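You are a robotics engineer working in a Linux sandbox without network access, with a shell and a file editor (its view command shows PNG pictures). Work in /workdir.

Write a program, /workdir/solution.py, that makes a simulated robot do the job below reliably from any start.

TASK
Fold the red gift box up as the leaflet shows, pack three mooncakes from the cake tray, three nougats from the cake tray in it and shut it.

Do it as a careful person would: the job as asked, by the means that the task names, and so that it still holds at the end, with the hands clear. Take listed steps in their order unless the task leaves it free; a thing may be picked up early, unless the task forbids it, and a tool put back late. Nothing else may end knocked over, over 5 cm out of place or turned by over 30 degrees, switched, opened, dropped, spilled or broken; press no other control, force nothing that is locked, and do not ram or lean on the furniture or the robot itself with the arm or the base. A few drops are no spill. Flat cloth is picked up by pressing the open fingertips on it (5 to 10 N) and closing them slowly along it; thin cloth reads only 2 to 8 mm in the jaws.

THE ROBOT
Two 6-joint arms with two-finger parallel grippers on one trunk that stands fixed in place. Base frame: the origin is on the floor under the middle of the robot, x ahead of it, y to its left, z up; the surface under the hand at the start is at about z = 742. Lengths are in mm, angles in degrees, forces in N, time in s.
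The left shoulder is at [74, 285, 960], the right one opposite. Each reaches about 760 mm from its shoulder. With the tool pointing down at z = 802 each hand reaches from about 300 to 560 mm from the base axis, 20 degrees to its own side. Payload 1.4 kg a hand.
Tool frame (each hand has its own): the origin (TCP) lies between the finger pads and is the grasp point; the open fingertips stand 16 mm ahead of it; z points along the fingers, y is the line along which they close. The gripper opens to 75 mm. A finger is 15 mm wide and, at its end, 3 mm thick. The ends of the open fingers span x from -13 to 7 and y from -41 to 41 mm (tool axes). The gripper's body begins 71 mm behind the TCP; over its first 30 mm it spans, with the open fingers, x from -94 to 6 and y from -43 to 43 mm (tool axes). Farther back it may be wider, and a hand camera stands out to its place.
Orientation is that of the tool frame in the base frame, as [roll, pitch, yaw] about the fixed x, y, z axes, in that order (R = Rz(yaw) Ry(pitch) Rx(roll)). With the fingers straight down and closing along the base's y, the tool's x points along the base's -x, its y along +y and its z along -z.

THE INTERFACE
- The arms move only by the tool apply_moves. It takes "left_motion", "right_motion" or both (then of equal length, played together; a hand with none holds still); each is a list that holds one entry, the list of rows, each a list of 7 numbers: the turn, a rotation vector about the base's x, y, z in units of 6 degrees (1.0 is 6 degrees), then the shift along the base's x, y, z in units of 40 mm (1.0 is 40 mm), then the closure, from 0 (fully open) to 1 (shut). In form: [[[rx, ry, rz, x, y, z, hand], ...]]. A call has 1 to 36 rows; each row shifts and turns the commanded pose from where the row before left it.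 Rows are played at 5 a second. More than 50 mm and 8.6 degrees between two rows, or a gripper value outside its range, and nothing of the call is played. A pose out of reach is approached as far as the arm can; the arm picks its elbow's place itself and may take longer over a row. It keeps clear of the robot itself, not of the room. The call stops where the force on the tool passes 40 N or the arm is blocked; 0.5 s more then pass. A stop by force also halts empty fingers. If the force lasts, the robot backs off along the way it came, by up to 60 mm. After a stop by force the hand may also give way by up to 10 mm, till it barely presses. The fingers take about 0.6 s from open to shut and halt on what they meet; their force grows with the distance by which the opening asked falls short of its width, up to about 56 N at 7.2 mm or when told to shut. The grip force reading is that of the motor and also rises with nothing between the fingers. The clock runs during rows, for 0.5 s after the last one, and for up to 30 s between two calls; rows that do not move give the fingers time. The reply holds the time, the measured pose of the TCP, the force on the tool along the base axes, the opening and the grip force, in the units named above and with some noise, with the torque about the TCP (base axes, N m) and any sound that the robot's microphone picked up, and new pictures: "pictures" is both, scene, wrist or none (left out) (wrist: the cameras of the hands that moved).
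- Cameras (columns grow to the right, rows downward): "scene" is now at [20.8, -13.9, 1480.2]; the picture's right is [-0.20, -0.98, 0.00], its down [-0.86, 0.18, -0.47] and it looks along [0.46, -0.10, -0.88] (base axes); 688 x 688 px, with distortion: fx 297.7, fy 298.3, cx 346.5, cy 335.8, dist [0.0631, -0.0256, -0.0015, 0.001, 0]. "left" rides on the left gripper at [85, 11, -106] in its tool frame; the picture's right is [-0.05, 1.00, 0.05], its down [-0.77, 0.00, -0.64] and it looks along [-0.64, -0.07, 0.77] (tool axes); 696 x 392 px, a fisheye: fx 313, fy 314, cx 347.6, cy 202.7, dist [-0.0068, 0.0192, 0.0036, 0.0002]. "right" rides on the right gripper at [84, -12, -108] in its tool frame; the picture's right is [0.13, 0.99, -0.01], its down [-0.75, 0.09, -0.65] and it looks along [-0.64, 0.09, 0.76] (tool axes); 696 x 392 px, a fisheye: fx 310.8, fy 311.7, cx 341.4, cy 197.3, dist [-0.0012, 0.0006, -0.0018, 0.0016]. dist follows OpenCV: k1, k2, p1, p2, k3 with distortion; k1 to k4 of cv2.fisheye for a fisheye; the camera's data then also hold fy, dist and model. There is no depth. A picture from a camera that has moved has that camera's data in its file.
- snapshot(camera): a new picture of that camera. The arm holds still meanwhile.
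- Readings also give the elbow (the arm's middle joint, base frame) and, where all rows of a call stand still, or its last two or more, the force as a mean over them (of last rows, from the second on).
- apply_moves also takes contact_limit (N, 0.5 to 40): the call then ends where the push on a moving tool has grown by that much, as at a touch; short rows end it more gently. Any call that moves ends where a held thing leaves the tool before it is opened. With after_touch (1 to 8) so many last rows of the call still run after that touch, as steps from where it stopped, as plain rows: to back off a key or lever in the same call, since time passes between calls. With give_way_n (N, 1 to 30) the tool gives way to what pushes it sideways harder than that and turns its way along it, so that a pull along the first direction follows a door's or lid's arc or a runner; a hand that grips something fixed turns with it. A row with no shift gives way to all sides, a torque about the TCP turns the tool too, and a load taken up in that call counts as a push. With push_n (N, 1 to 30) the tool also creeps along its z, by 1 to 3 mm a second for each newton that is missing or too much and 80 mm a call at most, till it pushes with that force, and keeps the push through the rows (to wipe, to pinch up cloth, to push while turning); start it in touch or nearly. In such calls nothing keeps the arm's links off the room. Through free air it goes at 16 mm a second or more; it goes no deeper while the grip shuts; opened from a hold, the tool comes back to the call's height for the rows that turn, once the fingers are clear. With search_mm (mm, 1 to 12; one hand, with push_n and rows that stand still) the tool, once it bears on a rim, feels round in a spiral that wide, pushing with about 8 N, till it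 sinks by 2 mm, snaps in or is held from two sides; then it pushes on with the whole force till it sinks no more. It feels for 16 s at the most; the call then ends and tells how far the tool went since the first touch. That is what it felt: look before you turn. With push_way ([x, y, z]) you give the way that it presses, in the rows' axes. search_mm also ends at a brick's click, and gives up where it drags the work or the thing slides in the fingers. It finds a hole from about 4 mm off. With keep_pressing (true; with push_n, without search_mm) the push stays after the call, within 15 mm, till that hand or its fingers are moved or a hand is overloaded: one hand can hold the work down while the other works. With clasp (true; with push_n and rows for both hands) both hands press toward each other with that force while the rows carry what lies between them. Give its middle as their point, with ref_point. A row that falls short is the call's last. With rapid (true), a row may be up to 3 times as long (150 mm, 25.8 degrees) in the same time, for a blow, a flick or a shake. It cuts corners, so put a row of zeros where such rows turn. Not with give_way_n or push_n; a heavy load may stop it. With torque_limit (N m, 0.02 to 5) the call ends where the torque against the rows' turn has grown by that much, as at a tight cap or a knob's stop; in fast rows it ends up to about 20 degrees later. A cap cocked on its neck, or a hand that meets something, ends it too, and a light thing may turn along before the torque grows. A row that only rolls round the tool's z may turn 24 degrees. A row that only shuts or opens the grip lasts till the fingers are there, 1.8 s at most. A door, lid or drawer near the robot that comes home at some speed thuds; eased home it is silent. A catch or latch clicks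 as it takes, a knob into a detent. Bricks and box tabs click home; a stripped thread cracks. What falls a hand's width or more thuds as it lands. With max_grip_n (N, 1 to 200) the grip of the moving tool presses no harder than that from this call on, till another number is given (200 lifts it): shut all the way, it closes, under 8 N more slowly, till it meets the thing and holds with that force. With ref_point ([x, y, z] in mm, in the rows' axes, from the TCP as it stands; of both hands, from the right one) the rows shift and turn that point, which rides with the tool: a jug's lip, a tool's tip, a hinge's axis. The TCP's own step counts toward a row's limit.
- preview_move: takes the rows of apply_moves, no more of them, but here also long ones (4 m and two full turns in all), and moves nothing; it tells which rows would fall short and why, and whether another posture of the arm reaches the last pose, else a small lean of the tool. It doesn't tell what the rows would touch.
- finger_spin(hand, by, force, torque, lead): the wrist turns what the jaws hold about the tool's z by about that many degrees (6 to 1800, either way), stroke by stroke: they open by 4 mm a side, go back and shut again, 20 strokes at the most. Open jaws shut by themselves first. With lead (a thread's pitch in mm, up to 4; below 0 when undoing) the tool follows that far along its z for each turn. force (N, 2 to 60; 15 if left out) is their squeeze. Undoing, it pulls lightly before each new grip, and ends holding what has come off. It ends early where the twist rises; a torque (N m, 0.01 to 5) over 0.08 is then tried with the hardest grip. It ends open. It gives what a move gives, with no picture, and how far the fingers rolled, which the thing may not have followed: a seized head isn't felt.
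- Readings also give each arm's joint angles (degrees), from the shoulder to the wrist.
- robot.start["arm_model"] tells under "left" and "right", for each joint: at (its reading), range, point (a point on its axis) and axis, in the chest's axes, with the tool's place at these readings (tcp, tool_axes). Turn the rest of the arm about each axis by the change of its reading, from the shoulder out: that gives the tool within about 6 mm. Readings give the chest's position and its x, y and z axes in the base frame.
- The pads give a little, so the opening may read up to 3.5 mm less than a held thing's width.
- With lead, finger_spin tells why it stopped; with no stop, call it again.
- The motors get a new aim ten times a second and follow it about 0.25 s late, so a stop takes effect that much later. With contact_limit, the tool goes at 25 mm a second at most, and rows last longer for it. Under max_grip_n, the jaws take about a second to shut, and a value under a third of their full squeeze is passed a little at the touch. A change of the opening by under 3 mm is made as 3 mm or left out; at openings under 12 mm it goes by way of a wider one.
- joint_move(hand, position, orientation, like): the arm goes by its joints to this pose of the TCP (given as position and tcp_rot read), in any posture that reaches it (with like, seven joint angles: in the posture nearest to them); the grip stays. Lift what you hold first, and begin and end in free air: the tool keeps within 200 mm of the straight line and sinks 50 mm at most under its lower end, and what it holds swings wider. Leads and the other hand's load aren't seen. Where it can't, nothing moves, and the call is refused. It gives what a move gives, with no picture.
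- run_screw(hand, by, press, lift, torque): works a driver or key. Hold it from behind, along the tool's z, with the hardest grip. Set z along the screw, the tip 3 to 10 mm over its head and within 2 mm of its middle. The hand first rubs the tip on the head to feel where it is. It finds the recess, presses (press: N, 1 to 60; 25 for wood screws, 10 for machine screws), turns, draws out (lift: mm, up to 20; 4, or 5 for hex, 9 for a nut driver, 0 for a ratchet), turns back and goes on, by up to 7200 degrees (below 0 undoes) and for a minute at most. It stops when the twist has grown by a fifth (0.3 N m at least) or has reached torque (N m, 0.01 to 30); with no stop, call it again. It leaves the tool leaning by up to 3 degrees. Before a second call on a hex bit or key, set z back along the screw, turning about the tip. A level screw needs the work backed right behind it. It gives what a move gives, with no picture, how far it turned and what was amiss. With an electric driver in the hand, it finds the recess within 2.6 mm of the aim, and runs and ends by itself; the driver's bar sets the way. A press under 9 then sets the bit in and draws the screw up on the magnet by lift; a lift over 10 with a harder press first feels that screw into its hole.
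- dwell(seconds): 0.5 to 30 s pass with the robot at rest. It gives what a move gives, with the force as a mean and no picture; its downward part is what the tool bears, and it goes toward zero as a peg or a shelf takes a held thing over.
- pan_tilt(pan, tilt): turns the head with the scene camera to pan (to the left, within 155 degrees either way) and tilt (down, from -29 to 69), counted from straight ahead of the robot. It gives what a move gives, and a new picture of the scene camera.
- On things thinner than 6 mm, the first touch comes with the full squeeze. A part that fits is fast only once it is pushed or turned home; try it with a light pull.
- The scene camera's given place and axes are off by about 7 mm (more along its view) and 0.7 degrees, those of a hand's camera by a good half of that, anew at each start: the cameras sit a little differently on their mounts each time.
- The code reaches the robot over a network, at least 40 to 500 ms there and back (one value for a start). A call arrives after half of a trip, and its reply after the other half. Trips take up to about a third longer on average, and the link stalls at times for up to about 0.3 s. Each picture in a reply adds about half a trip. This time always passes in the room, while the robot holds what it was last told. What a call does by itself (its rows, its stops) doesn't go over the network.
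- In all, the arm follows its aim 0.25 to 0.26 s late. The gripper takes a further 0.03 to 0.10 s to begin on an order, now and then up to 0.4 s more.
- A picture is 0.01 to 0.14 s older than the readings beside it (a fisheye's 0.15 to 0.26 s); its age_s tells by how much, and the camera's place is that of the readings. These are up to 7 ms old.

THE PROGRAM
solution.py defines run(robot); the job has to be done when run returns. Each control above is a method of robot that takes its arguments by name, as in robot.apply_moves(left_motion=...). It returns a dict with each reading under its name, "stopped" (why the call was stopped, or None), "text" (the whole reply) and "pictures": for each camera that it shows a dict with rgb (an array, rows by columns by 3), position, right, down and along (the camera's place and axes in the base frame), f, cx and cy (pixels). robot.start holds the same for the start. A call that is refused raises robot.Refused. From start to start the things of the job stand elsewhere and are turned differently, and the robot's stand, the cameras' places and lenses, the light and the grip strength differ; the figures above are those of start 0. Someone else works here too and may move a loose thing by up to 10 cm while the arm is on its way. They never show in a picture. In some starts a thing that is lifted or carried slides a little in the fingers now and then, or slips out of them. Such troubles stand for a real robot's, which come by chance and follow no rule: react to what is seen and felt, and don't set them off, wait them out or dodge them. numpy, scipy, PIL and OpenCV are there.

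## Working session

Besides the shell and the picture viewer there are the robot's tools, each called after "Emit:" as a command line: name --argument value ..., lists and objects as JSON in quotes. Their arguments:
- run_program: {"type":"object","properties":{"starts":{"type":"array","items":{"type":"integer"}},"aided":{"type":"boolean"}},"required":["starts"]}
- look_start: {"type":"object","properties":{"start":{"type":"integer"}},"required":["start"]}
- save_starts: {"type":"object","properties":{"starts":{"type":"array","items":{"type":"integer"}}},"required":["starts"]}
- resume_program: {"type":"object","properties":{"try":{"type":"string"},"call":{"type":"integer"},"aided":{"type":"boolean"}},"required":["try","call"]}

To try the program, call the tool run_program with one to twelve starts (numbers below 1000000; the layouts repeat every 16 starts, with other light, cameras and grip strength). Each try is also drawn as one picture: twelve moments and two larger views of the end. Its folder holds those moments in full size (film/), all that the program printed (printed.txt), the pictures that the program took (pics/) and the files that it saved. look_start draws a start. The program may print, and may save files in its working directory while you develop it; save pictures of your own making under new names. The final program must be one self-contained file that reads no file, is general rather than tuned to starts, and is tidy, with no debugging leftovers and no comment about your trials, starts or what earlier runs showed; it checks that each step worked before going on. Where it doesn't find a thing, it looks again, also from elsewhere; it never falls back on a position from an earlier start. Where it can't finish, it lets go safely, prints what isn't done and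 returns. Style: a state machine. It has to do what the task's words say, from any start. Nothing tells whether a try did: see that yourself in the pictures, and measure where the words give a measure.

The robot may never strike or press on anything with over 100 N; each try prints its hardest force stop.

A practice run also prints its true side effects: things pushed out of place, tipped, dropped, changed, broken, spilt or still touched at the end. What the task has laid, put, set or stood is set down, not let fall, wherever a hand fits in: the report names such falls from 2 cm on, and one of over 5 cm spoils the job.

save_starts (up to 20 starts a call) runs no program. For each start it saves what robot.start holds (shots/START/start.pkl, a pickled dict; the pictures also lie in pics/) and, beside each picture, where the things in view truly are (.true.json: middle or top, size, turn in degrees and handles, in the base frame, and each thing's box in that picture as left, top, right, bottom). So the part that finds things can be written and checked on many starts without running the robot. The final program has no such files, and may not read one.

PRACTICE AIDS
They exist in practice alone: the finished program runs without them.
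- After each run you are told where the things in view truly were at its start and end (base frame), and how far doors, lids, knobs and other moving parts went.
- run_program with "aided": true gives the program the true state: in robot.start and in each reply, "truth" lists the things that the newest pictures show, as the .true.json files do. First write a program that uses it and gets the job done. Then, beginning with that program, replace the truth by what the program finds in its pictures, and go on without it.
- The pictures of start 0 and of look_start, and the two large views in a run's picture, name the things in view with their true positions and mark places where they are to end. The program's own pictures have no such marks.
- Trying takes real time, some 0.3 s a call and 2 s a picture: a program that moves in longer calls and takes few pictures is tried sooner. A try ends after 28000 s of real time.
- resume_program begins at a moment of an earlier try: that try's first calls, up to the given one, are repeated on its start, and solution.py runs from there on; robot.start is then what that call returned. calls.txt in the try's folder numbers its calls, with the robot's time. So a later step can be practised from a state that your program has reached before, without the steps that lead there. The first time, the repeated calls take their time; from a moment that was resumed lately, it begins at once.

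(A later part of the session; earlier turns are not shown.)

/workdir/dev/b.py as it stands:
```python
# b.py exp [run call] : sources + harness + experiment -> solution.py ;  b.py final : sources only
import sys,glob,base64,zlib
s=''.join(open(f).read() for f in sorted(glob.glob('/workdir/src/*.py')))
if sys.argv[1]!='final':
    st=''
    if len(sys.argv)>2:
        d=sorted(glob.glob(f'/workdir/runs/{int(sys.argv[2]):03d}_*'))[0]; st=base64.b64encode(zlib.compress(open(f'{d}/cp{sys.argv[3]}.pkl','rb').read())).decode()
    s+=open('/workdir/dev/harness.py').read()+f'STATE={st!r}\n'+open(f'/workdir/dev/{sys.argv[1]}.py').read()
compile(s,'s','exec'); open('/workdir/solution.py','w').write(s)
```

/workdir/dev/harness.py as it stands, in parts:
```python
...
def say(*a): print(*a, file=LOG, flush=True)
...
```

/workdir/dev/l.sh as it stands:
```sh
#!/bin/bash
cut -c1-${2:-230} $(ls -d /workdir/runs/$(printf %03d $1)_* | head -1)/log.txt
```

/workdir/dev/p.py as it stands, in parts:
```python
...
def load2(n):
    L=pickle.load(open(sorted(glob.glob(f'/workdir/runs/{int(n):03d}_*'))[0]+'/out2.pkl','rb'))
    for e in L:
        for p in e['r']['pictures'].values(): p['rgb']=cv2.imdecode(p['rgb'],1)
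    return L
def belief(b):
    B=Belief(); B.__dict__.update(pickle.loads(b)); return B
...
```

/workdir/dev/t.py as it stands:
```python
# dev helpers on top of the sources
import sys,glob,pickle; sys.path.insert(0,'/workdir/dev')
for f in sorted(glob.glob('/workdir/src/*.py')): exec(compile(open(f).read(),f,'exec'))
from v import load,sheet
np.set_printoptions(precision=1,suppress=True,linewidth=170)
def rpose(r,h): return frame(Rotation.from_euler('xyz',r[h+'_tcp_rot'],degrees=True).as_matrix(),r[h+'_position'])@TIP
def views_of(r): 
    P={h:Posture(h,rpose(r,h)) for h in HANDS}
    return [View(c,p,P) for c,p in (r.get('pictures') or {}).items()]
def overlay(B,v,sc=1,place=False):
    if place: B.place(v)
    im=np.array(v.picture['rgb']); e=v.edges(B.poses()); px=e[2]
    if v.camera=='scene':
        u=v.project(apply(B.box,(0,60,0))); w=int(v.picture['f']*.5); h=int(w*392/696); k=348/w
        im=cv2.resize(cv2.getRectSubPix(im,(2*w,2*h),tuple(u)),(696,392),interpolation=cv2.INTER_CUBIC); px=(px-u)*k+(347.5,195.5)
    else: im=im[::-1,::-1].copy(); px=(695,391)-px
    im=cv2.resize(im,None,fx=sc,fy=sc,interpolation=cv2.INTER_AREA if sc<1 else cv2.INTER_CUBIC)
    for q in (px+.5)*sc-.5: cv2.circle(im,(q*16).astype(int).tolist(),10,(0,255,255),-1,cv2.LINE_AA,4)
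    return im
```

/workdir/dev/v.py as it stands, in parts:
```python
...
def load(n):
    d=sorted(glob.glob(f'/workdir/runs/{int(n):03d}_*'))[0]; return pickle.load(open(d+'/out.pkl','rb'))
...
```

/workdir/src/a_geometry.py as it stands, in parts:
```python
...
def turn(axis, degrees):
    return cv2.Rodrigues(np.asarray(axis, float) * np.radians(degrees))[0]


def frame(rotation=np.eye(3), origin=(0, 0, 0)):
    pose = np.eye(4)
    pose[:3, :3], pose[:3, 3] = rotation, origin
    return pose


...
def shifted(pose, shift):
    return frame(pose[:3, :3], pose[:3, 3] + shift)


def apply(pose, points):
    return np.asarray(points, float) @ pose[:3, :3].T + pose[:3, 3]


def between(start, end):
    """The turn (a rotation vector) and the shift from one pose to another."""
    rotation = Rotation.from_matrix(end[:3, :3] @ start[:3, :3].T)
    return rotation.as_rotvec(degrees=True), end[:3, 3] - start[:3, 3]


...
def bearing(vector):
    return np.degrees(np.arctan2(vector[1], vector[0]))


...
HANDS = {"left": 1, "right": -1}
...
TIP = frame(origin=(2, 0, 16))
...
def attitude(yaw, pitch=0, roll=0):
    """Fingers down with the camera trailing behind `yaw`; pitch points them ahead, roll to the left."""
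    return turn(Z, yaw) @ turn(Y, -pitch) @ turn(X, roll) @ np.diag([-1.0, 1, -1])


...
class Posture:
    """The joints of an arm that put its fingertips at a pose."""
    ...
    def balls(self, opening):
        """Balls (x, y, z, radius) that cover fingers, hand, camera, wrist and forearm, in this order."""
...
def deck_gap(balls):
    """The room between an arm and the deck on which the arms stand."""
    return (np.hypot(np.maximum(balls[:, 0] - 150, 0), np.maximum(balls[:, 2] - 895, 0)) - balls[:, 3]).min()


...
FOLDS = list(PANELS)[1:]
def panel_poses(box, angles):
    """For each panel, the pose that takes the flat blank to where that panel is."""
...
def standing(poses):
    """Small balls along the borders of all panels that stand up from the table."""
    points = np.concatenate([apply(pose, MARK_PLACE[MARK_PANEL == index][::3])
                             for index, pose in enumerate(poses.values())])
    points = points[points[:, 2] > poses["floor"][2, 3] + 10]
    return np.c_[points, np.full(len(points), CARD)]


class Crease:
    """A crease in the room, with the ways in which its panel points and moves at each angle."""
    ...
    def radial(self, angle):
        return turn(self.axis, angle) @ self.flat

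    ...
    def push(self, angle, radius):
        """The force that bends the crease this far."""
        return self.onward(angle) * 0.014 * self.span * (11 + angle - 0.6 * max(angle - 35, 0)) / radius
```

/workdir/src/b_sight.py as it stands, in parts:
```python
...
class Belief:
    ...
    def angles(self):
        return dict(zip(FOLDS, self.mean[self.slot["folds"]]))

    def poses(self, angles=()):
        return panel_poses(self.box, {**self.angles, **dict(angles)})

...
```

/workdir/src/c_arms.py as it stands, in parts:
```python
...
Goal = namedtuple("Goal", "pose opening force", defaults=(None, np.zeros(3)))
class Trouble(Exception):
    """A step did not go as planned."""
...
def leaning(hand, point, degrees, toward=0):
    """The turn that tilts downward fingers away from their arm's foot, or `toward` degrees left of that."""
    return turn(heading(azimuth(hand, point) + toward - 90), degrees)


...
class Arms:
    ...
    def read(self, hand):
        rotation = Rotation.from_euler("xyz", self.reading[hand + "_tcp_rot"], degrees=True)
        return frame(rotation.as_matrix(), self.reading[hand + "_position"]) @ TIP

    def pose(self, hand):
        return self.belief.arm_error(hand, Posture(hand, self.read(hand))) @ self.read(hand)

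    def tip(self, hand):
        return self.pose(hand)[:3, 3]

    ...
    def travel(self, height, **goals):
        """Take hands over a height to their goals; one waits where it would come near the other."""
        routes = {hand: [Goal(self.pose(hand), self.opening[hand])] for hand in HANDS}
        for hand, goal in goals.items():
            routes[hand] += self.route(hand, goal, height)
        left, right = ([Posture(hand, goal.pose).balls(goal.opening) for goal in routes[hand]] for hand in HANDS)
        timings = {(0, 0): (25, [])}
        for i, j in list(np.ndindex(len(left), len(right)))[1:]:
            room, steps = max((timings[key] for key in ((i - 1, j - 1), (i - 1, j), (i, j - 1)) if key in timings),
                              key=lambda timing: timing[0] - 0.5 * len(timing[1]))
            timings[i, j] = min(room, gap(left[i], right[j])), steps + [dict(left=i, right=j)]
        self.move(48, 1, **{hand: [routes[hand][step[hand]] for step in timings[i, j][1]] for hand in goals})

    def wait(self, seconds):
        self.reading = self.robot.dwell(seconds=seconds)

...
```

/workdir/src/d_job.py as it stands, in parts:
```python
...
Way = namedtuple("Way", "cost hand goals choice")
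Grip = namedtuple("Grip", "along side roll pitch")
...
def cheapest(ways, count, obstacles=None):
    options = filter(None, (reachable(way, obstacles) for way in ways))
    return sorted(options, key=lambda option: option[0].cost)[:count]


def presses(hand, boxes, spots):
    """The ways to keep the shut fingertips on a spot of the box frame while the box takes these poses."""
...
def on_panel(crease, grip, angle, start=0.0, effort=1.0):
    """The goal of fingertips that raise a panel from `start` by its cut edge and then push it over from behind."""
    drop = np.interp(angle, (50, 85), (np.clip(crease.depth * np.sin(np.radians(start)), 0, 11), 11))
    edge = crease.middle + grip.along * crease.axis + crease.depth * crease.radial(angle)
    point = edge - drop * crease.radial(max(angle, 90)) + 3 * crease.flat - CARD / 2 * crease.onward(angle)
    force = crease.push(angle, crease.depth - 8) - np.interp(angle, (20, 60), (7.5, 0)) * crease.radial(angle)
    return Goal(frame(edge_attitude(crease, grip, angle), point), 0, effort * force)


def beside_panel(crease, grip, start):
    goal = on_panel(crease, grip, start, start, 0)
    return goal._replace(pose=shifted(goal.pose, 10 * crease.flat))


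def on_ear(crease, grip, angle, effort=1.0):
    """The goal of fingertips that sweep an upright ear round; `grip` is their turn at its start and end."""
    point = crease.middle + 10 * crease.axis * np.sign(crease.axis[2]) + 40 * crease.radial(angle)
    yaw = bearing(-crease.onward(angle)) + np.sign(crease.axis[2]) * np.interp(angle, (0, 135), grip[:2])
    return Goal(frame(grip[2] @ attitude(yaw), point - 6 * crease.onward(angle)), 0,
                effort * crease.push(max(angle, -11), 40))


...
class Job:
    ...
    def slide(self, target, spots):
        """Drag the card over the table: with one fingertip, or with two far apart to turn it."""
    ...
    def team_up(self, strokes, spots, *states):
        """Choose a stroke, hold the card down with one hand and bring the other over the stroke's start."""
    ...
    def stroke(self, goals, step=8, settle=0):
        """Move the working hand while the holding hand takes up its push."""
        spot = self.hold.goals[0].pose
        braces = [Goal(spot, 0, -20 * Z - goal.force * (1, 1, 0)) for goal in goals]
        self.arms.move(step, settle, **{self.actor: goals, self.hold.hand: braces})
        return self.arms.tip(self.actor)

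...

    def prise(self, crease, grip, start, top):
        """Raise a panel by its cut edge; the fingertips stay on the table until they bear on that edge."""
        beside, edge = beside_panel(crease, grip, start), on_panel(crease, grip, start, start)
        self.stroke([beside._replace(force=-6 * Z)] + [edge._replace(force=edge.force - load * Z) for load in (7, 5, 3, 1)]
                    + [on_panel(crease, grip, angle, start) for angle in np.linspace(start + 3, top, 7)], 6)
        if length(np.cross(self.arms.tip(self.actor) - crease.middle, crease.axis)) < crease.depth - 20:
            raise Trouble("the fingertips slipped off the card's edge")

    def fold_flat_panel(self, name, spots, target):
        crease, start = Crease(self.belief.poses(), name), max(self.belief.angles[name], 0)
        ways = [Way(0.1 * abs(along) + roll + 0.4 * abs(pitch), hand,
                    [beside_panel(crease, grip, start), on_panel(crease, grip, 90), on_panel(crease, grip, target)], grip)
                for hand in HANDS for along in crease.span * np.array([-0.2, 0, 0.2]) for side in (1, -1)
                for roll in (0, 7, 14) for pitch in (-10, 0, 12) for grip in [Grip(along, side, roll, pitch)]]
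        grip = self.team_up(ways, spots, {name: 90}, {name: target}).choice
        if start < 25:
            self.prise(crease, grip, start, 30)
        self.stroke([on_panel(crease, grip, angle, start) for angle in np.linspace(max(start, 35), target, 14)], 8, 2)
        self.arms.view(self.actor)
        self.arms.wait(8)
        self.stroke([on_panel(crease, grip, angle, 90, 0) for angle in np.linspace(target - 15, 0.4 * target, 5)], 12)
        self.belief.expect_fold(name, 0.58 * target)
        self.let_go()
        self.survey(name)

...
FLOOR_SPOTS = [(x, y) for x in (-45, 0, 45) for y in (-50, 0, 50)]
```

Emit:
resume_program --try "022_start0" --call 27 --aided true

```text
start 0: the program ran to its end; ended at 152 s after 41 calls; force stops 1, the hardest at 46 N; side effects: gift is still touched; gift left side is still touched; picture: runs/030_start0/film.png
truly, at the start (base frame, mm): red gift box middle [425.0, 126.0, 744.0], turned -20.0 degrees; mooncake middle [471.0, -344.0, 756.0], turned 10.0 degrees; red gift box inside top [425.0, 128.0, 745.0], turned -20.0 degrees; mooncake middle [358.0, -272.0, 756.0], turned 133.0 degrees; mooncake middle [450.0, -170.0, 756.0], turned 145.0 degrees; nougat middle [388.0, -363.0, 756.0], turned 123.0 degrees; nougat middle [361.0, -186.0, 756.0], turned -17.0 degrees; nougat middle [459.0, -262.0, 756.0], turned 31.0 degrees; red gift box left front ear middle [265.0, 66.0, 744.0], turned to -0.0 degrees (shut 90.0, open 0.0); cake tray middle [414.0, -260.0, 749.0], turned -167.0 degrees; red gift box wall top middle [375.0, -8.0, 744.0], turned to -0.0 degrees (shut 90.0, open 0.0); red gift box inner wall middle [364.0, -35.0, 744.0], turned to -0.0 degrees (shut 90.0, open 0.0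); red gift box front wall middle [385.0, 20.0, 744.0], turned to -0.0 degrees (shut 90.0, open 0.0); red gift box left side middle [305.0, 171.0, 744.0], turned to 0.0 degrees (shut 90.0, open 0.0); red gift box right front ear middle [505.0, -24.0, 744.0], turned to 0.0 degrees (shut 90.0, open 0.0); red gift box left back ear middle [344.0, 276.0, 744.0], turned to 0.0 degrees (shut 90.0, open 0.0)
truly, at the end (base frame, mm): red gift box middle [425.0, 122.0, 744.0], turned -7.0 degrees; mooncake middle [471.0, -344.0, 756.0], turned 10.0 degrees; red gift box inside top [425.0, 123.0, 745.0], turned -7.0 degrees; mooncake middle [358.0, -272.0, 756.0], turned 133.0 degrees; mooncake middle [450.0, -170.0, 756.0], turned 145.0 degrees; nougat middle [388.0, -363.0, 756.0], turned 123.0 degrees; nougat middle [361.0, -186.0, 756.0], turned -17.0 degrees; nougat middle [459.0, -262.0, 756.0], turned 31.0 degrees; red gift box left side middle [297.0, 137.0, 744.0], turned to -0.0 degrees (shut 90.0, open 0.0); red gift box front wall middle [411.0, 9.0, 744.0], turned to 0.0 degrees (shut 90.0, open 0.0); red gift box right side middle [552.0, 107.0, 744.0], turned to 0.0 degrees (shut 90.0, open 0.0); red gift box left back ear middle [311.0, 248.0, 744.0], turned to 1.1 degrees (shut 90.0, open 0.0); red gift box left front ear middle [284.0, 25.0, 744.0], turned to 1.0 degrees (shut 90.0, open 0.0); red gift box back wall middle [438.0, 234.0, 744.0], turned to 0.0 degrees (shut 90.0, open 0.0); red gift box wall top middle [408.0, -20.0, 744.0], turned to -0.0 degrees (shut 90.0, open 0.0); red gift box right front ear middle [539.0, -5.0, 744.0], turned to 0.0 degrees (shut 90.0, open 0.0)
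truly, parts that move: red gift box left front ear turns from 90 (shut) to 0 (open) degrees: -0 at the start, -0 to 1 on the way, 1 at the end; red gift box wall top turns from 90 (shut) to 0 (open) degrees: -0 at the start, -0 to -0 on the way, -0 at the end; red gift box inner wall turns from 90 (shut) to 0 (open) degrees: -0 at the start, -0 to -0 on the way, 0 at the end; red gift box front wall turns from 90 (shut) to 0 (open) degrees: -0 at the start, -0 to -0 on the way, 0 at the end; red gift box left side turns from 90 (shut) to 0 (open) degrees: 0 at the start, -0.1 to 10.2 on the way, -0 at the end; red gift box right front ear turns from 90 (shut) to 0 (open) degrees: 0 at the start, 0 to 0 on the way, 0 at the end; red gift box left back ear turns from 90 (shut) to 0 (open) degrees: 0 at the start, 0 to 1.1 on the way, 1.1 at the end; red gift box left lid wing turns from 90 (shut) to 0 (open) degrees: 0 at the start, 0 to 0 on the way, 0 at the end
```

```bash
cd /workdir && dev/l.sh 30 | grep TRY | sort -k2,2n -k3,3n -k4,4n -k5,5n | sed 's/TRY //; s/  */ /g; s/\[ /[/g'; dev/l.sh 30 | grep -v '^#\|TRY\|~~' | tail
```

```text
0 -12 4.5 30 -> -0.0 [-6. 0.2 2.7] [-14.9 -0.3 26.6] [17.3 -7.9 5.9] [1.7 -2.5 -2.7] 424.0
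0 -12 11 1.5 -> 9.3 [4.3 -3.3 1.3] [-13.6 0.8 6.2] [3.8 -3.9 -0.5] [-8.5 1.3 -3.4] 436.0
0 0 4.5 30 -> -0.0 [1.3 0.8 2.8] [-7.4 2.2 6.8] [22.8 -7.8 1.7] [0.1 -0.3 -1.8] 424.0
0 0 11 30 -> 0.2 [-2.6 -0.5 1.6] [-13.8 2.8 5.4] [40.4 -14.1 3.7] [1.4 -3. -3.7] 428.0
36 -22 4.5 30 -> 0.8 [-6.9 0.4 0.2] [-10.6 -2.1 17.7] [11.2 -4.6 4.5] [-0.4 -0.7 -1.5] 428.0
36 -22 7.5 1.5 -> 6.8 [-6.8 0.3 -0.1] [-18.1 -2.2 27.1] [-4.4 -0.6 -2.7] [-8.3 0.9 -2.8] 428.0
36 -22 7.5 30 -> -0.0 [-6. -0.2 2.3] [-19. -1.8 27.4] [26. -11.5 12.1] [-0.2 -0.5 -3.5] 424.0
36 -10 4.5 1.5 -> -0.0 [0.8 -2.9 0.6] [-5.8 1. 2.2] [15.1 -6.2 2.3] [-1.4 0. -2.2] 435.0
36 -10 7.5 1.5 -> 8.8 [-4. -0.7 0.5] [-11.3 2.6 3.7] [-4.4 -1. -2. ] [-7.3 1.6 -4. ] 428.0
36 -10 7.5 30 -> 10.2 [1.9 -2.8 1.1] [-6.5 0. 0.8] [1.5 -3. -0.3] [-8.7 1.7 -3.9] 435.0
    try: main(j)
  File "solution.py", line 952, in main
    j.stroke([E(w,roll,0,0,0,12,ex),E(w,roll,0,0,0,3,ex),E(w,roll,0,0,N,0,ex),E(w,roll,0,F/2,N),E(w,roll,0,F,N)],20,1)
  File "solution.py", line 825, in stroke
    self.arms.move(step, settle, **{self.actor: goals, self.hold.hand: braces})
  File "solution.py", line 600, in move
    raise Trouble(stopped)
<run_path>.Trouble: stopped in row 9 (left hand): the force on the tool passed its limit at 46 N (the readings are from after the stop); the commanded pose is now the measured one

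== end @68 t=152
```

```bash
cd /workdir && sed -i 's/-20 \* Z - goal.force \* (1, 1, 0)/-20 * Z - goal.force * (0.4, 0.4, 0)/' src/d_job.py && cat > dev/e4.py <<'E'
def main(j):
    A=j.arms; rng=np.random.default_rng(3)
    j.slide(shifted(j.belief.box,(55,-10,0)),[(0,60)])
    c=Crease(j.belief.poses(),'left side'); m0=c.middle.copy(); b0=np.array(SPY.T['red gift box']['centre'])
    g0=Grip(0,-1,0,12)
    j.team_up([Way(0,'left',[beside_panel(c,g0,0),on_panel(c,g0,20)],g0)],[(0,0),(20,0),(45,0)])
    def E(w,roll,a,F,N=0,dz=0,ex=0):
        R=turn(c.axis,roll)@attitude(bearing(-c.axis),0); y=R[:,1]*np.sign(R[:,1]@c.flat)
        p=c.middle+c.depth*c.radial(a)+ex*c.flat+(dz+.3)*Z+(-w/2 if w else 3)*y
        return Goal(frame(R,p),w,c.push(a,53)*min(a/5,1)-F*c.radial(a)-N*Z)
    import itertools
    C=list(itertools.product(((36,-8),(36,-18),(0,0),(0,-12),(0,-22)),(5,8,11),(1.5,30)))*2
    for k in rng.permutation(len(C)):
      try:
        (w,roll),F,st=C[k]; ex=4; N=3
        c.middle=m0+(np.array(SPY.T['red gift box']['centre'])-b0)*(1,1,0)
        j.stroke([E(w,roll,0,0,0,12,ex),E(w,roll,0,0,0,3,ex),E(w,roll,0,0,0,0,ex),E(w,roll,0,0,0,0,ex),E(w,roll,0,F/2,0),E(w,roll,0,F,0),E(w,roll,0,F,N)],20,1)
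        t0=apply(np.linalg.inv(j.belief.box),A.tip('left'))-apply(np.linalg.inv(j.belief.box),E(w,roll,0,0).pose[:3,3]); f0=np.array(A.reading['left_contact_force'])
        j.stroke([E(w,roll,0,F,0)]+[E(w,roll,a,F) for a in ((4,12) if st<5 else (12,))],st)
        t1=apply(np.linalg.inv(j.belief.box),A.tip('left'))-apply(np.linalg.inv(j.belief.box),E(w,roll,12,0).pose[:3,3]); f1=np.array(A.reading['left_contact_force'])
        say('TRY',w,roll,F,st,'->',SPY.T['left side']['now'],'x%.0f z%.1f fx%.0f fz%.0f | x%.0f'%(t0[0],t0[2],-f0[0],f0[2],t1[0]))
      except Trouble as e: say(e)
      j.stroke([E(w,roll,12,0,0,0,12),E(w,roll,12,0,0,10,12),E(0,0,0,0,0,20,-8),E(0,0,0,0,4,0,-8),E(0,0,0,0,4,0,-8),E(0,0,0,0,4,0,-8),E(0,0,0,0,0,12,-8)],30)
E
python dev/b.py e4 22 27 && python dev/fake.py | tail -3
```

```text
TRY 0 -22 8 1.5 -> 0 x1 z0.2 fx1 fz0 | x1
== end @217 t=0
```

Emit:
resume_program --try "022_start0" --call 27 --aided true

```text
start 0: the program ran to its end; ended at 526 s after 190 calls; force stops 0; side effects: gift is still touched; picture: runs/031_start0/film.png
truly, at the start (base frame, mm): red gift box middle [425.0, 126.0, 744.0], turned -20.0 degrees; mooncake middle [471.0, -344.0, 756.0], turned 10.0 degrees; red gift box inside top [425.0, 128.0, 745.0], turned -20.0 degrees; mooncake middle [358.0, -272.0, 756.0], turned 133.0 degrees; mooncake middle [450.0, -170.0, 756.0], turned 145.0 degrees; nougat middle [388.0, -363.0, 756.0], turned 123.0 degrees; nougat middle [361.0, -186.0, 756.0], turned -17.0 degrees; nougat middle [459.0, -262.0, 756.0], turned 31.0 degrees; red gift box left front ear middle [265.0, 66.0, 744.0], turned to -0.0 degrees (shut 90.0, open 0.0); cake tray middle [414.0, -260.0, 749.0], turned -167.0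 degrees; red gift box wall top middle [375.0, -8.0, 744.0], turned to -0.0 degrees (shut 90.0, open 0.0); red gift box inner wall middle [364.0, -35.0, 744.0], turned to -0.0 degrees (shut 90.0, open 0.0); red gift box front wall middle [385.0, 20.0, 744.0], turned to -0.0 degrees (shut 90.0, open 0.0); red gift box left side middle [305.0, 171.0, 744.0], turned to 0.0 degrees (shut 90.0, open 0.0); red gift box right front ear middle [505.0, -24.0, 744.0], turned to 0.0 degrees (shut 90.0, open 0.0); red gift box left back ear middle [344.0, 276.0, 744.0], turned to 0.0 degrees (shut 90.0, open 0.0)
truly, at the end (base frame, mm): red gift box middle [437.0, 126.0, 744.0], turned -6.0 degrees; mooncake middle [471.0, -344.0, 756.0], turned 10.0 degrees; red gift box inside top [437.0, 128.0, 745.0], turned -6.0 degrees; mooncake middle [450.0, -170.0, 756.0], turned 145.0 degrees; nougat middle [388.0, -363.0, 756.0], turned 123.0 degrees; nougat middle [361.0, -186.0, 756.0], turned -17.0 degrees; nougat middle [459.0, -262.0, 756.0], turned 31.0 degrees; red gift box left side middle [309.0, 140.0, 744.0], turned to 0.0 degrees (shut 90.0, open 0.0); red gift box right side middle [564.0, 112.0, 744.0], turned to 0.0 degrees (shut 90.0, open 0.0); red gift box front wall middle [424.0, 14.0, 744.0], turned to 0.0 degrees (shut 90.0, open 0.0); red gift box left front ear middle [297.0, 28.0, 744.0], turned to 0.1 degrees (shut 90.0, open 0.0); red gift box left back ear middle [322.0, 252.0, 744.0], turned to 0.1 degrees (shut 90.0, open 0.0); red gift box back wall middle [449.0, 239.0, 744.0], turned to 0.0 degrees (shut 90.0, open 0.0); red gift box right front ear middle [552.0, 0.0, 744.0], turned to 0.0 degrees (shut 90.0, open 0.0); red gift box wall top middle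 [421.0, -16.0, 744.0], turned to -0.0 degrees (shut 90.0, open 0.0); red gift box right back ear middle [576.0, 224.0, 744.0], turned to 0.0 degrees (shut 90.0, open 0.0)
truly, parts that move: red gift box left front ear turns from 90 (shut) to 0 (open) degrees: -0 at the start, -0 to 0.1 on the way, 0.1 at the end; red gift box wall top turns from 90 (shut) to 0 (open) degrees: -0 at the start, -0 to -0 on the way, -0 at the end; red gift box inner wall turns from 90 (shut) to 0 (open) degrees: -0 at the start, -0 to -0 on the way, 0 at the end; red gift box front wall turns from 90 (shut) to 0 (open) degrees: -0 at the start, -0 to 0.1 on the way, 0 at the end; red gift box left side turns from 90 (shut) to 0 (open) degrees: 0 at the start, 0 to 9.8 on the way, 0 at the end; red gift box right front ear turns from 90 (shut) to 0 (open) degrees: 0 at the start, 0 to 0.1 on the way, 0 at the end; red gift box left back ear turns from 90 (shut) to 0 (open) degrees: 0 at the start, 0 to 0.1 on the way, 0.1 at the end; red gift box left lid wing turns from 90 (shut) to 0 (open) degrees: 0 at the start, 0 to 0 on the way, 0 at the end
```

```bash
cd /workdir && dev/l.sh 31 | grep TRY | sort -k2,2n -k3,3n -k4,4n -k5,5n | sed 's/TRY //; s/  */ /g; s/\[ /[/g'; dev/l.sh 31 | grep -v '^#\|TRY\|~~' | tail
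```

```text
0 -22 5 1.5 -> 0.0 x16 z14.0 fx1 fz2 | x20
0 -22 5 1.5 -> 0.0 x17 z11.2 fx-2 fz-2 | x20
0 -22 5 30 -> -0.0 x15 z7.7 fx-0 fz2 | x19
0 -22 5 30 -> 0.0 x17 z14.4 fx-0 fz-0 | x20
0 -22 8 1.5 -> 0.0 x26 z18.9 fx-0 fz-0 | x31
0 -22 8 1.5 -> 0.0 x26 z20.9 fx-0 fz2 | x30
0 -22 8 30 -> -0.0 x25 z13.8 fx-0 fz0 | x29
0 -22 8 30 -> 0.0 x27 z18.1 fx-0 fz0 | x30
0 -22 11 1.5 -> 0.0 x37 z21.8 fx-0 fz3 | x40
0 -22 11 1.5 -> 0.0 x38 z20.1 fx-0 fz-3 | x40
0 -22 11 30 -> 0.0 x37 z21.2 fx1 fz2 | x39
0 -22 11 30 -> 0.0 x40 z23.5 fx1 fz-0 | x40
0 -12 5 1.5 -> -0.0 x21 z8.4 fx1 fz1 | x24
0 -12 5 1.5 -> 0.0 x21 z6.9 fx1 fz1 | x25
0 -12 5 30 -> -0.0 x21 z5.5 fx-1 fz-1 | x25
0 -12 5 30 -> 0.0 x23 z12.8 fx-1 fz-0 | x24
0 -12 8 1.5 -> 0.0 x35 z12.4 fx-0 fz-1 | x36
0 -12 8 1.5 -> 0.0 x36 z15.5 fx1 fz0 | x38
0 -12 8 30 -> 0.0 x36 z14.2 fx-0 fz2 | x37
0 -12 8 30 -> 0.0 x37 z16.0 fx2 fz1 | x37
0 -12 11 1.5 -> -0.0 x43 z13.1 fx2 fz0 | x48
0 -12 11 1.5 -> 0.0 x47 z21.0 fx-0 fz-0 | x50
0 -12 11 30 -> -0.0 x49 z17.1 fx1 fz1 | x50
0 -12 11 30 -> 0.0 x49 z23.2 fx-0 fz1 | x49
0 0 5 1.5 -> 0.0 x27 z5.0 fx1 fz0 | x28
0 0 5 1.5 -> 0.0 x28 z5.7 fx2 fz1 | x27
0 0 5 30 -> -0.0 x27 z3.2 fx0 fz0 | x28
0 0 5 30 -> 0.0 x28 z6.0 fx-1 fz-0 | x29
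0 0 8 1.5 -> 0.0 x41 z11.4 fx1 fz1 | x42
0 0 8 1.5 -> 0.0 x42 z8.2 fx2 fz0 | x43
0 0 8 30 -> 0.0 x42 z10.4 fx-0 fz0 | x43
0 0 8 30 -> 0.0 x43 z9.7 fx-0 fz-0 | x42
0 0 11 1.5 -> -0.0 x58 z8.8 fx1 fz1 | x56
0 0 11 1.5 -> 0.0 x58 z15.5 fx1 fz1 | x57
0 0 11 30 -> -0.0 x57 z9.4 fx-1 fz-1 | x56
0 0 11 30 -> 0.0 x59 z13.4 fx1 fz-0 | x58
36 -18 5 1.5 -> 0.0 x17 z14.1 fx-2 fz-1 | x23
36 -18 5 1.5 -> 0.0 x19 z13.3 fx-1 fz2 | x23
36 -18 5 30 -> 0.0 x18 z13.0 fx0 fz0 | x21
36 -18 5 30 -> 0.7 x2 z0.8 fx4 fz3 | x18
36 -18 8 1.5 -> -0.0 x31 z12.8 fx1 fz2 | x32
36 -18 8 1.5 -> 0.0 x32 z17.6 fx-1 fz1 | x33
36 -18 8 30 -> -0.0 x31 z11.9 fx1 fz-0 | x34
36 -18 8 30 -> 0.0 x30 z19.3 fx-0 fz1 | x34
36 -18 11 1.5 -> 0.0 x43 z23.8 fx1 fz1 | x45
36 -18 11 1.5 -> 0.0 x44 z23.9 fx1 fz-0 | x45
36 -18 11 30 -> 0.0 x42 z19.5 fx0 fz1 | x43
36 -18 11 30 -> 0.0 x44 z23.0 fx2 fz2 | x46
36 -8 5 1.5 -> -0.0 x2 z-0.2 fx2 fz2 | x22
36 -8 5 1.5 -> -0.0 x25 z4.7 fx1 fz0 | x26
36 -8 5 30 -> 0.0 x23 z9.4 fx-0 fz1 | x26
36 -8 5 30 -> 0.0 x24 z6.6 fx0 fz1 | x25
36 -8 8 1.5 -> -0.0 x36 z9.4 fx-1 fz-1 | x40
36 -8 8 1.5 -> 0.0 x40 z14.2 fx0 fz1 | x40
36 -8 8 30 -> 0.0 x39 z15.9 fx1 fz2 | x39
36 -8 8 30 -> 9.8 x3 z0.7 fx8 fz3 | x3
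36 -8 11 1.5 -> -0.0 x53 z15.4 fx1 fz2 | x54
36 -8 11 1.5 -> 0.0 x52 z21.1 fx1 fz1 | x53
36 -8 11 30 -> -0.0 x53 z15.2 fx1 fz1 | x53
36 -8 11 30 -> 0.0 x51 z21.9 fx2 fz1 | x51
   slide [('left', ((0, 60), 0, 0, 0))]
   fit s1.00 l0.99 r0.99 [434.8 116.9 742.7  -7.3] 
   plan left [0, -1, 0, 12] 0 hold ((45, 0), -90, 24, 0) 7
== end @217 t=526
```

```bash
cd /workdir && dev/l.sh 31 | grep -A1 TRY | grep '^#' | sed 's/.* l\[\([^]]*\)\].* r\[\([^]]*\)\] F(\([^)]*\)).*/\1|\3/' | awk 'NR%2' | tr '\n' ';'
```

```text
-150.3 -0.2 12.5|1 1 20;-147.0 -1.4 12.4|-1 -0 20;-147.0 -1.1 13.8|2 1 21;-148.1 -1.2 13.4|1 0 21;-147.4 -2.8 13.0|2 1 20;-144.7 -1.8 14.9|-1 -1 22;-147.9 -1.3 13.0|1 -1 22;-146.6 -0.8 13.2|2 -1 23;-146.3 -3.2 14.8|1 1 23;-147.0 -2.1 14.0|-0 -1 22;-148.5 -0.8 15.8|-1 0 22;-148.9 -3.6 15.8|-1 -1 24;-144.3 -3.4 15.0|-1 -2 24;-148.3 -2.3 17.3|2 -0 22;-147.0 -3.5 14.9|1 -1 24;-146.7 -2.4 16.9|1 -0 24;-145.5 -3.7 19.4|0 0 24;-147.3 -4.4 16.4|-0 -0 25;-147.3 -2.1 16.7|-2 -2 25;-148.6 -4.2 17.3|-2 -2 25;-147.7 -2.7 17.1|0 -0 26;-147.7 -5.6 18.7|0 -1 24;-145.8 -4.4 18.7|1 0 25;-146.3 -3.6 18.1|-2 -2 24;-148.1 -2.5 20.7|-0 -0 25;-146.9 -2.4 19.6|0 -1 26;-148.1 -5.2 20.7|-1 -2 27;-148.0 -3.9 21.1|-2 -2 25;-148.1 -2.1 20.3|-1 -3 26;-148.3 -2.2 20.0|-2 -1 26;
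```

```bash
cd /workdir && cat > tmp/q.py <<'E'
exec(open('/workdir/dev/p.py').read())
L=load2(31); st=pickle.load(open('runs/022_start0/cp27.pkl','rb'))
for h in HANDS:
  C={d:st[2][h]@np.linalg.inv(TIP) for d in (9,3,2)}
  k=0
  for e in L:
    for row in e['args'].get(h+'_motion',[[]])[0]:
        for d in C:
            r=np.round(row,d); C[d]=frame(turn(r[:3],6)@C[d][:3,:3],C[d][:3,3]+40*r[3:6])
    if (e['n']-40)%24==0 or e['n']==36: print(h,e['n'],*between(C[9],rpose(e['r'],h)@np.linalg.inv(TIP)),'|',*between(C[9],C[2]))
E
python tmp/q.py
```

```text
left 36 [-0.   0.3  0.1] [-0.2 -2.6 -0.1] | [-0.1  0.1 -0.3] [1.8 1.6 2.6]
left 40 [0.2 0.1 0.3] [ 0.2 -0.1  0.2] | [-0.   0.  -0.2] [2.5 2.  2.3]
left 64 [0.1 0.1 0.5] [-0.2 -2.1  0.7] | [ 0.6 -0.   0.1] [ 2.3  2.9 -1.3]
left 88 [-0.  -0.2  0.5] [ 1.8 -2.6  2.5] | [0.8 0.1 0.1] [ 2.   4.2 -2.9]
left 112 [-0.1  0.1  0.4] [ 3.8 -3.   2.7] | [ 1.   0.6 -0. ] [-0.8  7.4 -3.7]
left 136 [-0.2 -0.   0.5] [ 2.6 -3.1  7.2] | [1.1 0.8 0.3] [-6.8  7.  -4.1]
left 160 [-0.1  0.2  0.5] [ 0.5 -1.9  4.8] | [1.4 0.3 0.6] [-7.6  6.6 -5.7]
left 184 [-0.2 -0.   0.4] [ 0.1 -1.6  8.5] | [1.8 0.6 1.4] [ -8.8  11.  -10.1]
left 208 [-0.2 -0.   0.7] [ 0.2 -1.2  8.1] | [2.3 0.7 1.8] [-14.8  12.2 -10.1]
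right 36 [ 0.  -0.1  0.5] [-1.8 -1.3  1. ] | [-0.2 -0.2  0.2] [ 0.7  0.4 -1. ]
right 40 [10.4 -5.  -0.7] [26.6 38.  35.8] | [-0.1 -0.5  0.4] [-1.3 -0.6  0.4]
right 64 [10.7 -5.3 -0.4] [25.7 38.4 35.7] | [-0.1 -0.3  0.7] [-2.1  3.   0.8]
right 88 [10.7 -5.  -0.2] [24.9 38.6 35.3] | [-0.1 -0.5  1. ] [-7.3  7.4 -0.4]
right 112 [10.7 -4.7 -0.3] [25.2 38.1 34.9] | [-0.1 -0.5  1.2] [-10.1  11.   -0. ]
right 136 [11.1 -4.8 -0.3] [25.4 37.7 35.2] | [-0.1 -0.4  1.3] [-9.7 13.4  0.8]
right 160 [10.7 -4.4 -0.2] [24.6 38.4 34.4] | [-0.1 -0.1  1.7] [-13.3  20.2   0.4]
right 184 [10.9 -4.5 -0.2] [24.7 38.8 34.5] | [-0.1  0.6  2.1] [-14.9  24.2   2. ]
right 208 [11.3 -4.1 -0. ] [24.  39.1 33.2] | [-0.1  0.6  2.5] [-18.9  28.6   0.8]
```

```bash
cd /workdir
python - <<'E'
p='/workdir/src/c_arms.py'; s=open(p).read()
s=s.replace('''for step in timings[i, j][1]] for hand in goals})
''','''for step in timings[i, j][1]] for hand in goals})
        for hand in goals:  # rows are relative, so in free air their sum is drawn toward the reading
            self.command[hand] = shifted(self.command[hand], 0.25 * between(self.command[hand], self.read(hand))[1])
''')
open(p,'w').write(s)
p='/workdir/dev/e4.py'; s=open(p).read()
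s=s.replace("E(w,roll,0,0,0,0,ex),E(w,roll,0,0,0,0,ex),E(w,roll,0,F/2,0),E(w,roll,0,F,0),E(w,roll,0,F,N)],20,1)","E(w,roll,0,0,6,0,ex),E(w,roll,0,0,6,0,ex),E(w,roll,0,F/2,N),E(w,roll,0,F,N)],20,1)")
s=s.replace("(1.5,30)))*2","(1.5,30)))").replace("(dz+.3)","(dz-.5)")
s+="      A.command['left']=shifted(A.command['left'],.2*between(A.command['left'],A.read('left'))[1])\n"
open(p,'w').write(s)
E
python dev/b.py e4 22 27 && python dev/fake.py | tail -3
```

```text
TRY 0 -22 5 1.5 -> 0 x0 z0.1 fx1 fz0 | x0
== end @127 t=0
```

Emit:
resume_program --try "022_start0" --call 27 --aided true

```text
start 0: the program ran to its end; ended at 212 s after 64 calls; force stops 1, the hardest at 40 N; side effects: gift is still touched; picture: runs/032_start0/film.png
truly, at the start (base frame, mm): red gift box middle [425.0, 126.0, 744.0], turned -20.0 degrees; mooncake middle [471.0, -344.0, 756.0], turned 10.0 degrees; red gift box inside top [425.0, 128.0, 745.0], turned -20.0 degrees; mooncake middle [358.0, -272.0, 756.0], turned 133.0 degrees; mooncake middle [450.0, -170.0, 756.0], turned 145.0 degrees; nougat middle [388.0, -363.0, 756.0], turned 123.0 degrees; nougat middle [361.0, -186.0, 756.0], turned -17.0 degrees; nougat middle [459.0, -262.0, 756.0], turned 31.0 degrees; red gift box left front ear middle [265.0, 66.0, 744.0], turned to -0.0 degrees (shut 90.0, open 0.0); cake tray middle [414.0, -260.0, 749.0], turned -167.0 degrees; red gift box wall top middle [375.0, -8.0, 744.0], turned to -0.0 degrees (shut 90.0, open 0.0); red gift box inner wall middle [364.0, -35.0, 744.0], turned to -0.0 degrees (shut 90.0, open 0.0); red gift box front wall middle [385.0, 20.0, 744.0], turned to -0.0 degrees (shut 90.0, open 0.0); red gift box left side middle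 [305.0, 171.0, 744.0], turned to 0.0 degrees (shut 90.0, open 0.0); red gift box right front ear middle [505.0, -24.0, 744.0], turned to 0.0 degrees (shut 90.0, open 0.0); red gift box left back ear middle [344.0, 276.0, 744.0], turned to 0.0 degrees (shut 90.0, open 0.0)
truly, at the end (base frame, mm): red gift box middle [447.0, 124.0, 744.0], turned -6.0 degrees; mooncake middle [471.0, -344.0, 756.0], turned 10.0 degrees; red gift box inside top [447.0, 125.0, 745.0], turned -6.0 degrees; mooncake middle [358.0, -272.0, 756.0], turned 133.0 degrees; mooncake middle [450.0, -170.0, 756.0], turned 145.0 degrees; nougat middle [388.0, -363.0, 756.0], turned 123.0 degrees; nougat middle [361.0, -186.0, 756.0], turned -17.0 degrees; nougat middle [459.0, -262.0, 756.0], turned 31.0 degrees; red gift box left side middle [319.0, 138.0, 744.0], turned to -0.0 degrees (shut 90.0, open 0.0); red gift box front wall middle [435.0, 11.0, 744.0], turned to 0.0 degrees (shut 90.0, open 0.0); red gift box left front ear middle [307.0, 26.0, 744.0], turned to 1.3 degrees (shut 90.0, open 0.0); red gift box right side middle [574.0, 110.0, 744.0], turned to 0.0 degrees (shut 90.0, open 0.0); red gift box left back ear middle [332.0, 249.0, 744.0], turned to 1.3 degrees (shut 90.0, open 0.0); red gift box back wall middle [459.0, 236.0, 744.0], turned to -0.0 degrees (shut 90.0, open 0.0); red gift box wall top middle [431.0, -19.0, 744.0], turned to -0.0 degrees (shut 90.0, open 0.0); red gift box right front ear middle [562.0, -2.0, 744.0], turned to 0.0 degrees (shut 90.0, open 0.0)
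truly, parts that move: red gift box left front ear turns from 90 (shut) to 0 (open) degrees: -0 at the start, -0 to 1.3 on the way, 1.3 at the end; red gift box wall top turns from 90 (shut) to 0 (open) degrees: -0 at the start, -0 to -0 on the way, -0 at the end; red gift box inner wall turns from 90 (shut) to 0 (open) degrees: -0 at the start, -0 to -0 on the way, 0 at the end; red gift box front wall turns from 90 (shut) to 0 (open) degrees: -0 at the start, -0 to 0.1 on the way, 0 at the end; red gift box left side turns from 90 (shut) to 0 (open) degrees: 0 at the start, 0 to 11.1 on the way, -0 at the end; red gift box right front ear turns from 90 (shut) to 0 (open) degrees: 0 at the start, 0 to 0 on the way, 0 at the end; red gift box left back ear turns from 90 (shut) to 0 (open) degrees: 0 at the start, 0 to 1.4 on the way, 1.3 at the end; red gift box left lid wing turns from 90 (shut) to 0 (open) degrees: 0 at the start, 0 to 0 on the way, 0 at the end
```

```bash
cd /workdir && dev/l.sh 32 | grep TRY | sort -k2,2n -k3,3n -k4,4n -k5,5n | sed 's/TRY //; s/  */ /g; s/\[ /[/g'; dev/l.sh 32 | grep -v '^#\|TRY\|~~' | tail
```

```text
0 -22 5 30 -> -0.0 x-5 z1.4 fx15 fz20 | x17
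0 -22 8 1.5 -> -0.0 x-4 z1.4 fx20 fz23 | x28
0 -22 8 30 -> -0.0 x-4 z1.5 fx19 fz25 | x25
0 -22 11 1.5 -> 0.7 x5 z2.5 fx10 fz3 | x37
0 -12 5 1.5 -> 1.2 x3 z2.0 fx3 fz-0 | x23
0 -12 8 1.5 -> 0.2 x4 z1.4 fx9 fz3 | x31
0 -12 11 30 -> 9.2 x6 z1.6 fx12 fz5 | x6
0 0 5 1.5 -> 0.4 x2 z0.3 fx9 fz2 | x25
0 0 5 30 -> 0.1 x2 z-0.1 fx8 fz6 | x20
0 0 8 30 -> 8.3 x3 z1.0 fx12 fz1 | x3
0 0 11 30 -> 10.4 x7 z0.7 fx11 fz2 | x7
36 -18 5 1.5 -> 0.6 x1 z0.7 fx6 fz6 | x20
36 -18 8 1.5 -> -0.0 x3 z1.8 fx8 fz2 | x26
36 -18 8 30 -> 7.4 x2 z1.4 fx8 fz2 | x2
36 -18 11 1.5 -> 10.1 x4 z1.9 fx9 fz3 | x4
36 -18 11 30 -> 11.1 x5 z1.8 fx12 fz8 | x5
36 -8 5 1.5 -> -0.0 x2 z0.5 fx5 fz2 | x19
36 -8 8 30 -> 10.5 x3 z0.7 fx5 fz4 | x3
    try: main(j)
  File "solution.py", line 962, in main
    j.stroke([E(w,roll,12,0,0,0,12),E(w,roll,12,0,0,10,12),E(0,0,0,0,0,20,-8),E(0,0,0,0,4,0,-8),E(0,0,0,0,4,0,-8),E(0,0,0,0,4,0,-8),E(0,0,0,0,0,12,-8)],30)
  File "solution.py", line 827, in stroke
    self.arms.move(step, settle, **{self.actor: goals, self.hold.hand: braces})
  File "solution.py", line 600, in move
    raise Trouble(stopped)
<run_path>.Trouble: stopped in row 9 (left hand): the force on the tool passed its limit at 40 N (the readings are from after the stop); the commanded pose is now the measured one

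== end @91 t=212
```

```bash
cd /workdir
python - <<'E'
p='/workdir/src/d_job.py'; s=open(p).read()
s=s.replace("np.interp(angle, (20, 60), (7.5, 0))","np.interp(angle, (15, 30, 60), (11, 5, 0))")
s=s.replace("shifted(goal.pose, 10 * crease.flat)","shifted(goal.pose, 8 * crease.flat)")
a=s.index('    def prise('); b=s.index('    def fold_flat_panel(')
s=s[:a]+'''    def prise(self, crease, grip, start):
        """Press on a panel's cut edge with the fingertips on the table, and lift before they can creep off it."""
        beside, edge = beside_panel(crease, grip, start), on_panel(crease, grip, start, start)
        raised = [on_panel(crease, grip, angle, start) for angle in (max(start, 15), 30)]
        for _ in range(3):
            self.stroke([beside] + [beside._replace(force=-6 * Z)] * 2
                        + [edge._replace(force=share * edge.force - load * Z) for share, load in ((0.5, 4), (1, 4), (1, 4), (1, 1))]
                        + raised, 40)
            if (raised[-1].pose[:3, 3] - self.arms.tip(self.actor)) @ crease.flat < 17:
                return
            self.stroke([beside._replace(pose=shifted(beside.pose, height * Z)) for height in (35, 10)], 20)
        raise Trouble("the fingertips slipped off the card's edge")

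'''+s[b:]
s=s.replace("self.prise(crease, grip, start, 30)","self.prise(crease, grip, start)")
open(p,'w').write(s)
E
cat > tmp/q.py <<'E'
exec(open('/workdir/dev/t.py').read())
B=frame(turn(Z,-7),(393,126,743)); ang={n:0 for n in FOLDS}; ang['left side']=ang['right side']=77
for name in ('left front ear','right front ear','left back ear','right back ear'):
  crease=Crease(panel_poses(B,ang),name); print(name,crease.axis,crease.middle)
  for hand in HANDS:
    o=[]
    for fl in ((70, -65), (90, -20), (20, -90), (90, 30), (-30, -90), (90, 90), (-90, -90), (0, 0)):
        G=[on_ear(crease,(*fl,leaning(hand,crease.middle,10)),a) for a in (-25,45,90,130)]
        P=[Posture(hand,g.pose) for g in G]
        o.append('%s m%.0f d%.0f j7 %.0f..%.0f'%(fl,min(p.margin for p in P),min(deck_gap(p.balls(0)) for p in P),P[0].angles[5],P[-1].angles[5]))
    print('  ',hand,'; '.join(x for x in o if ' m-' not in x))
ob=standing(panel_poses(B,ang))
for h in HANDS: print(h,len(cheapest(presses(h,[B],FLOOR_SPOTS),999,ob)))
E
python tmp/q.py
```

```text
left front ear [-0.2  0.   1. ] [276.1  56.4 769.1]
   left (70, -65) m40 d-4 j7 -78..-68; (90, -20) m52 d8 j7 -59..-28; (90, 30) m52 d8 j7 -59..14; (90, 90) m52 d8 j7 -59..66
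   right 
right front ear [-0.2  0.  -1. ] [489.6  30.2 769.1]
   left (-30, -90) m32 d183 j7 78..-16; (0, 0) m13 d164 j7 49..-99
   right (70, -65) m5 d203 j7 79..113; (20, -90) m5 d154 j7 32..87; (-90, -90) m30 d175 j7 -71..83
left back ear [ 0.2 -0.  -1. ] [296.4 221.8 769.1]
   left (90, -20) m13 d46 j7 105..71; (90, 30) m13 d46 j7 105..28; (90, 90) m13 d46 j7 105..-21
   right 
right back ear [ 0.2 -0.   1. ] [509.9 195.6 769.1]
   left (70, -65) m41 d235 j7 42..73; (90, -20) m1 d240 j7 61..117; (20, -90) m38 d204 j7 -4..48; (-30, -90) m42 d195 j7 -50..46; (-90, -90) m9 d193 j7 -109..44
   right 
left 215
right 131
```

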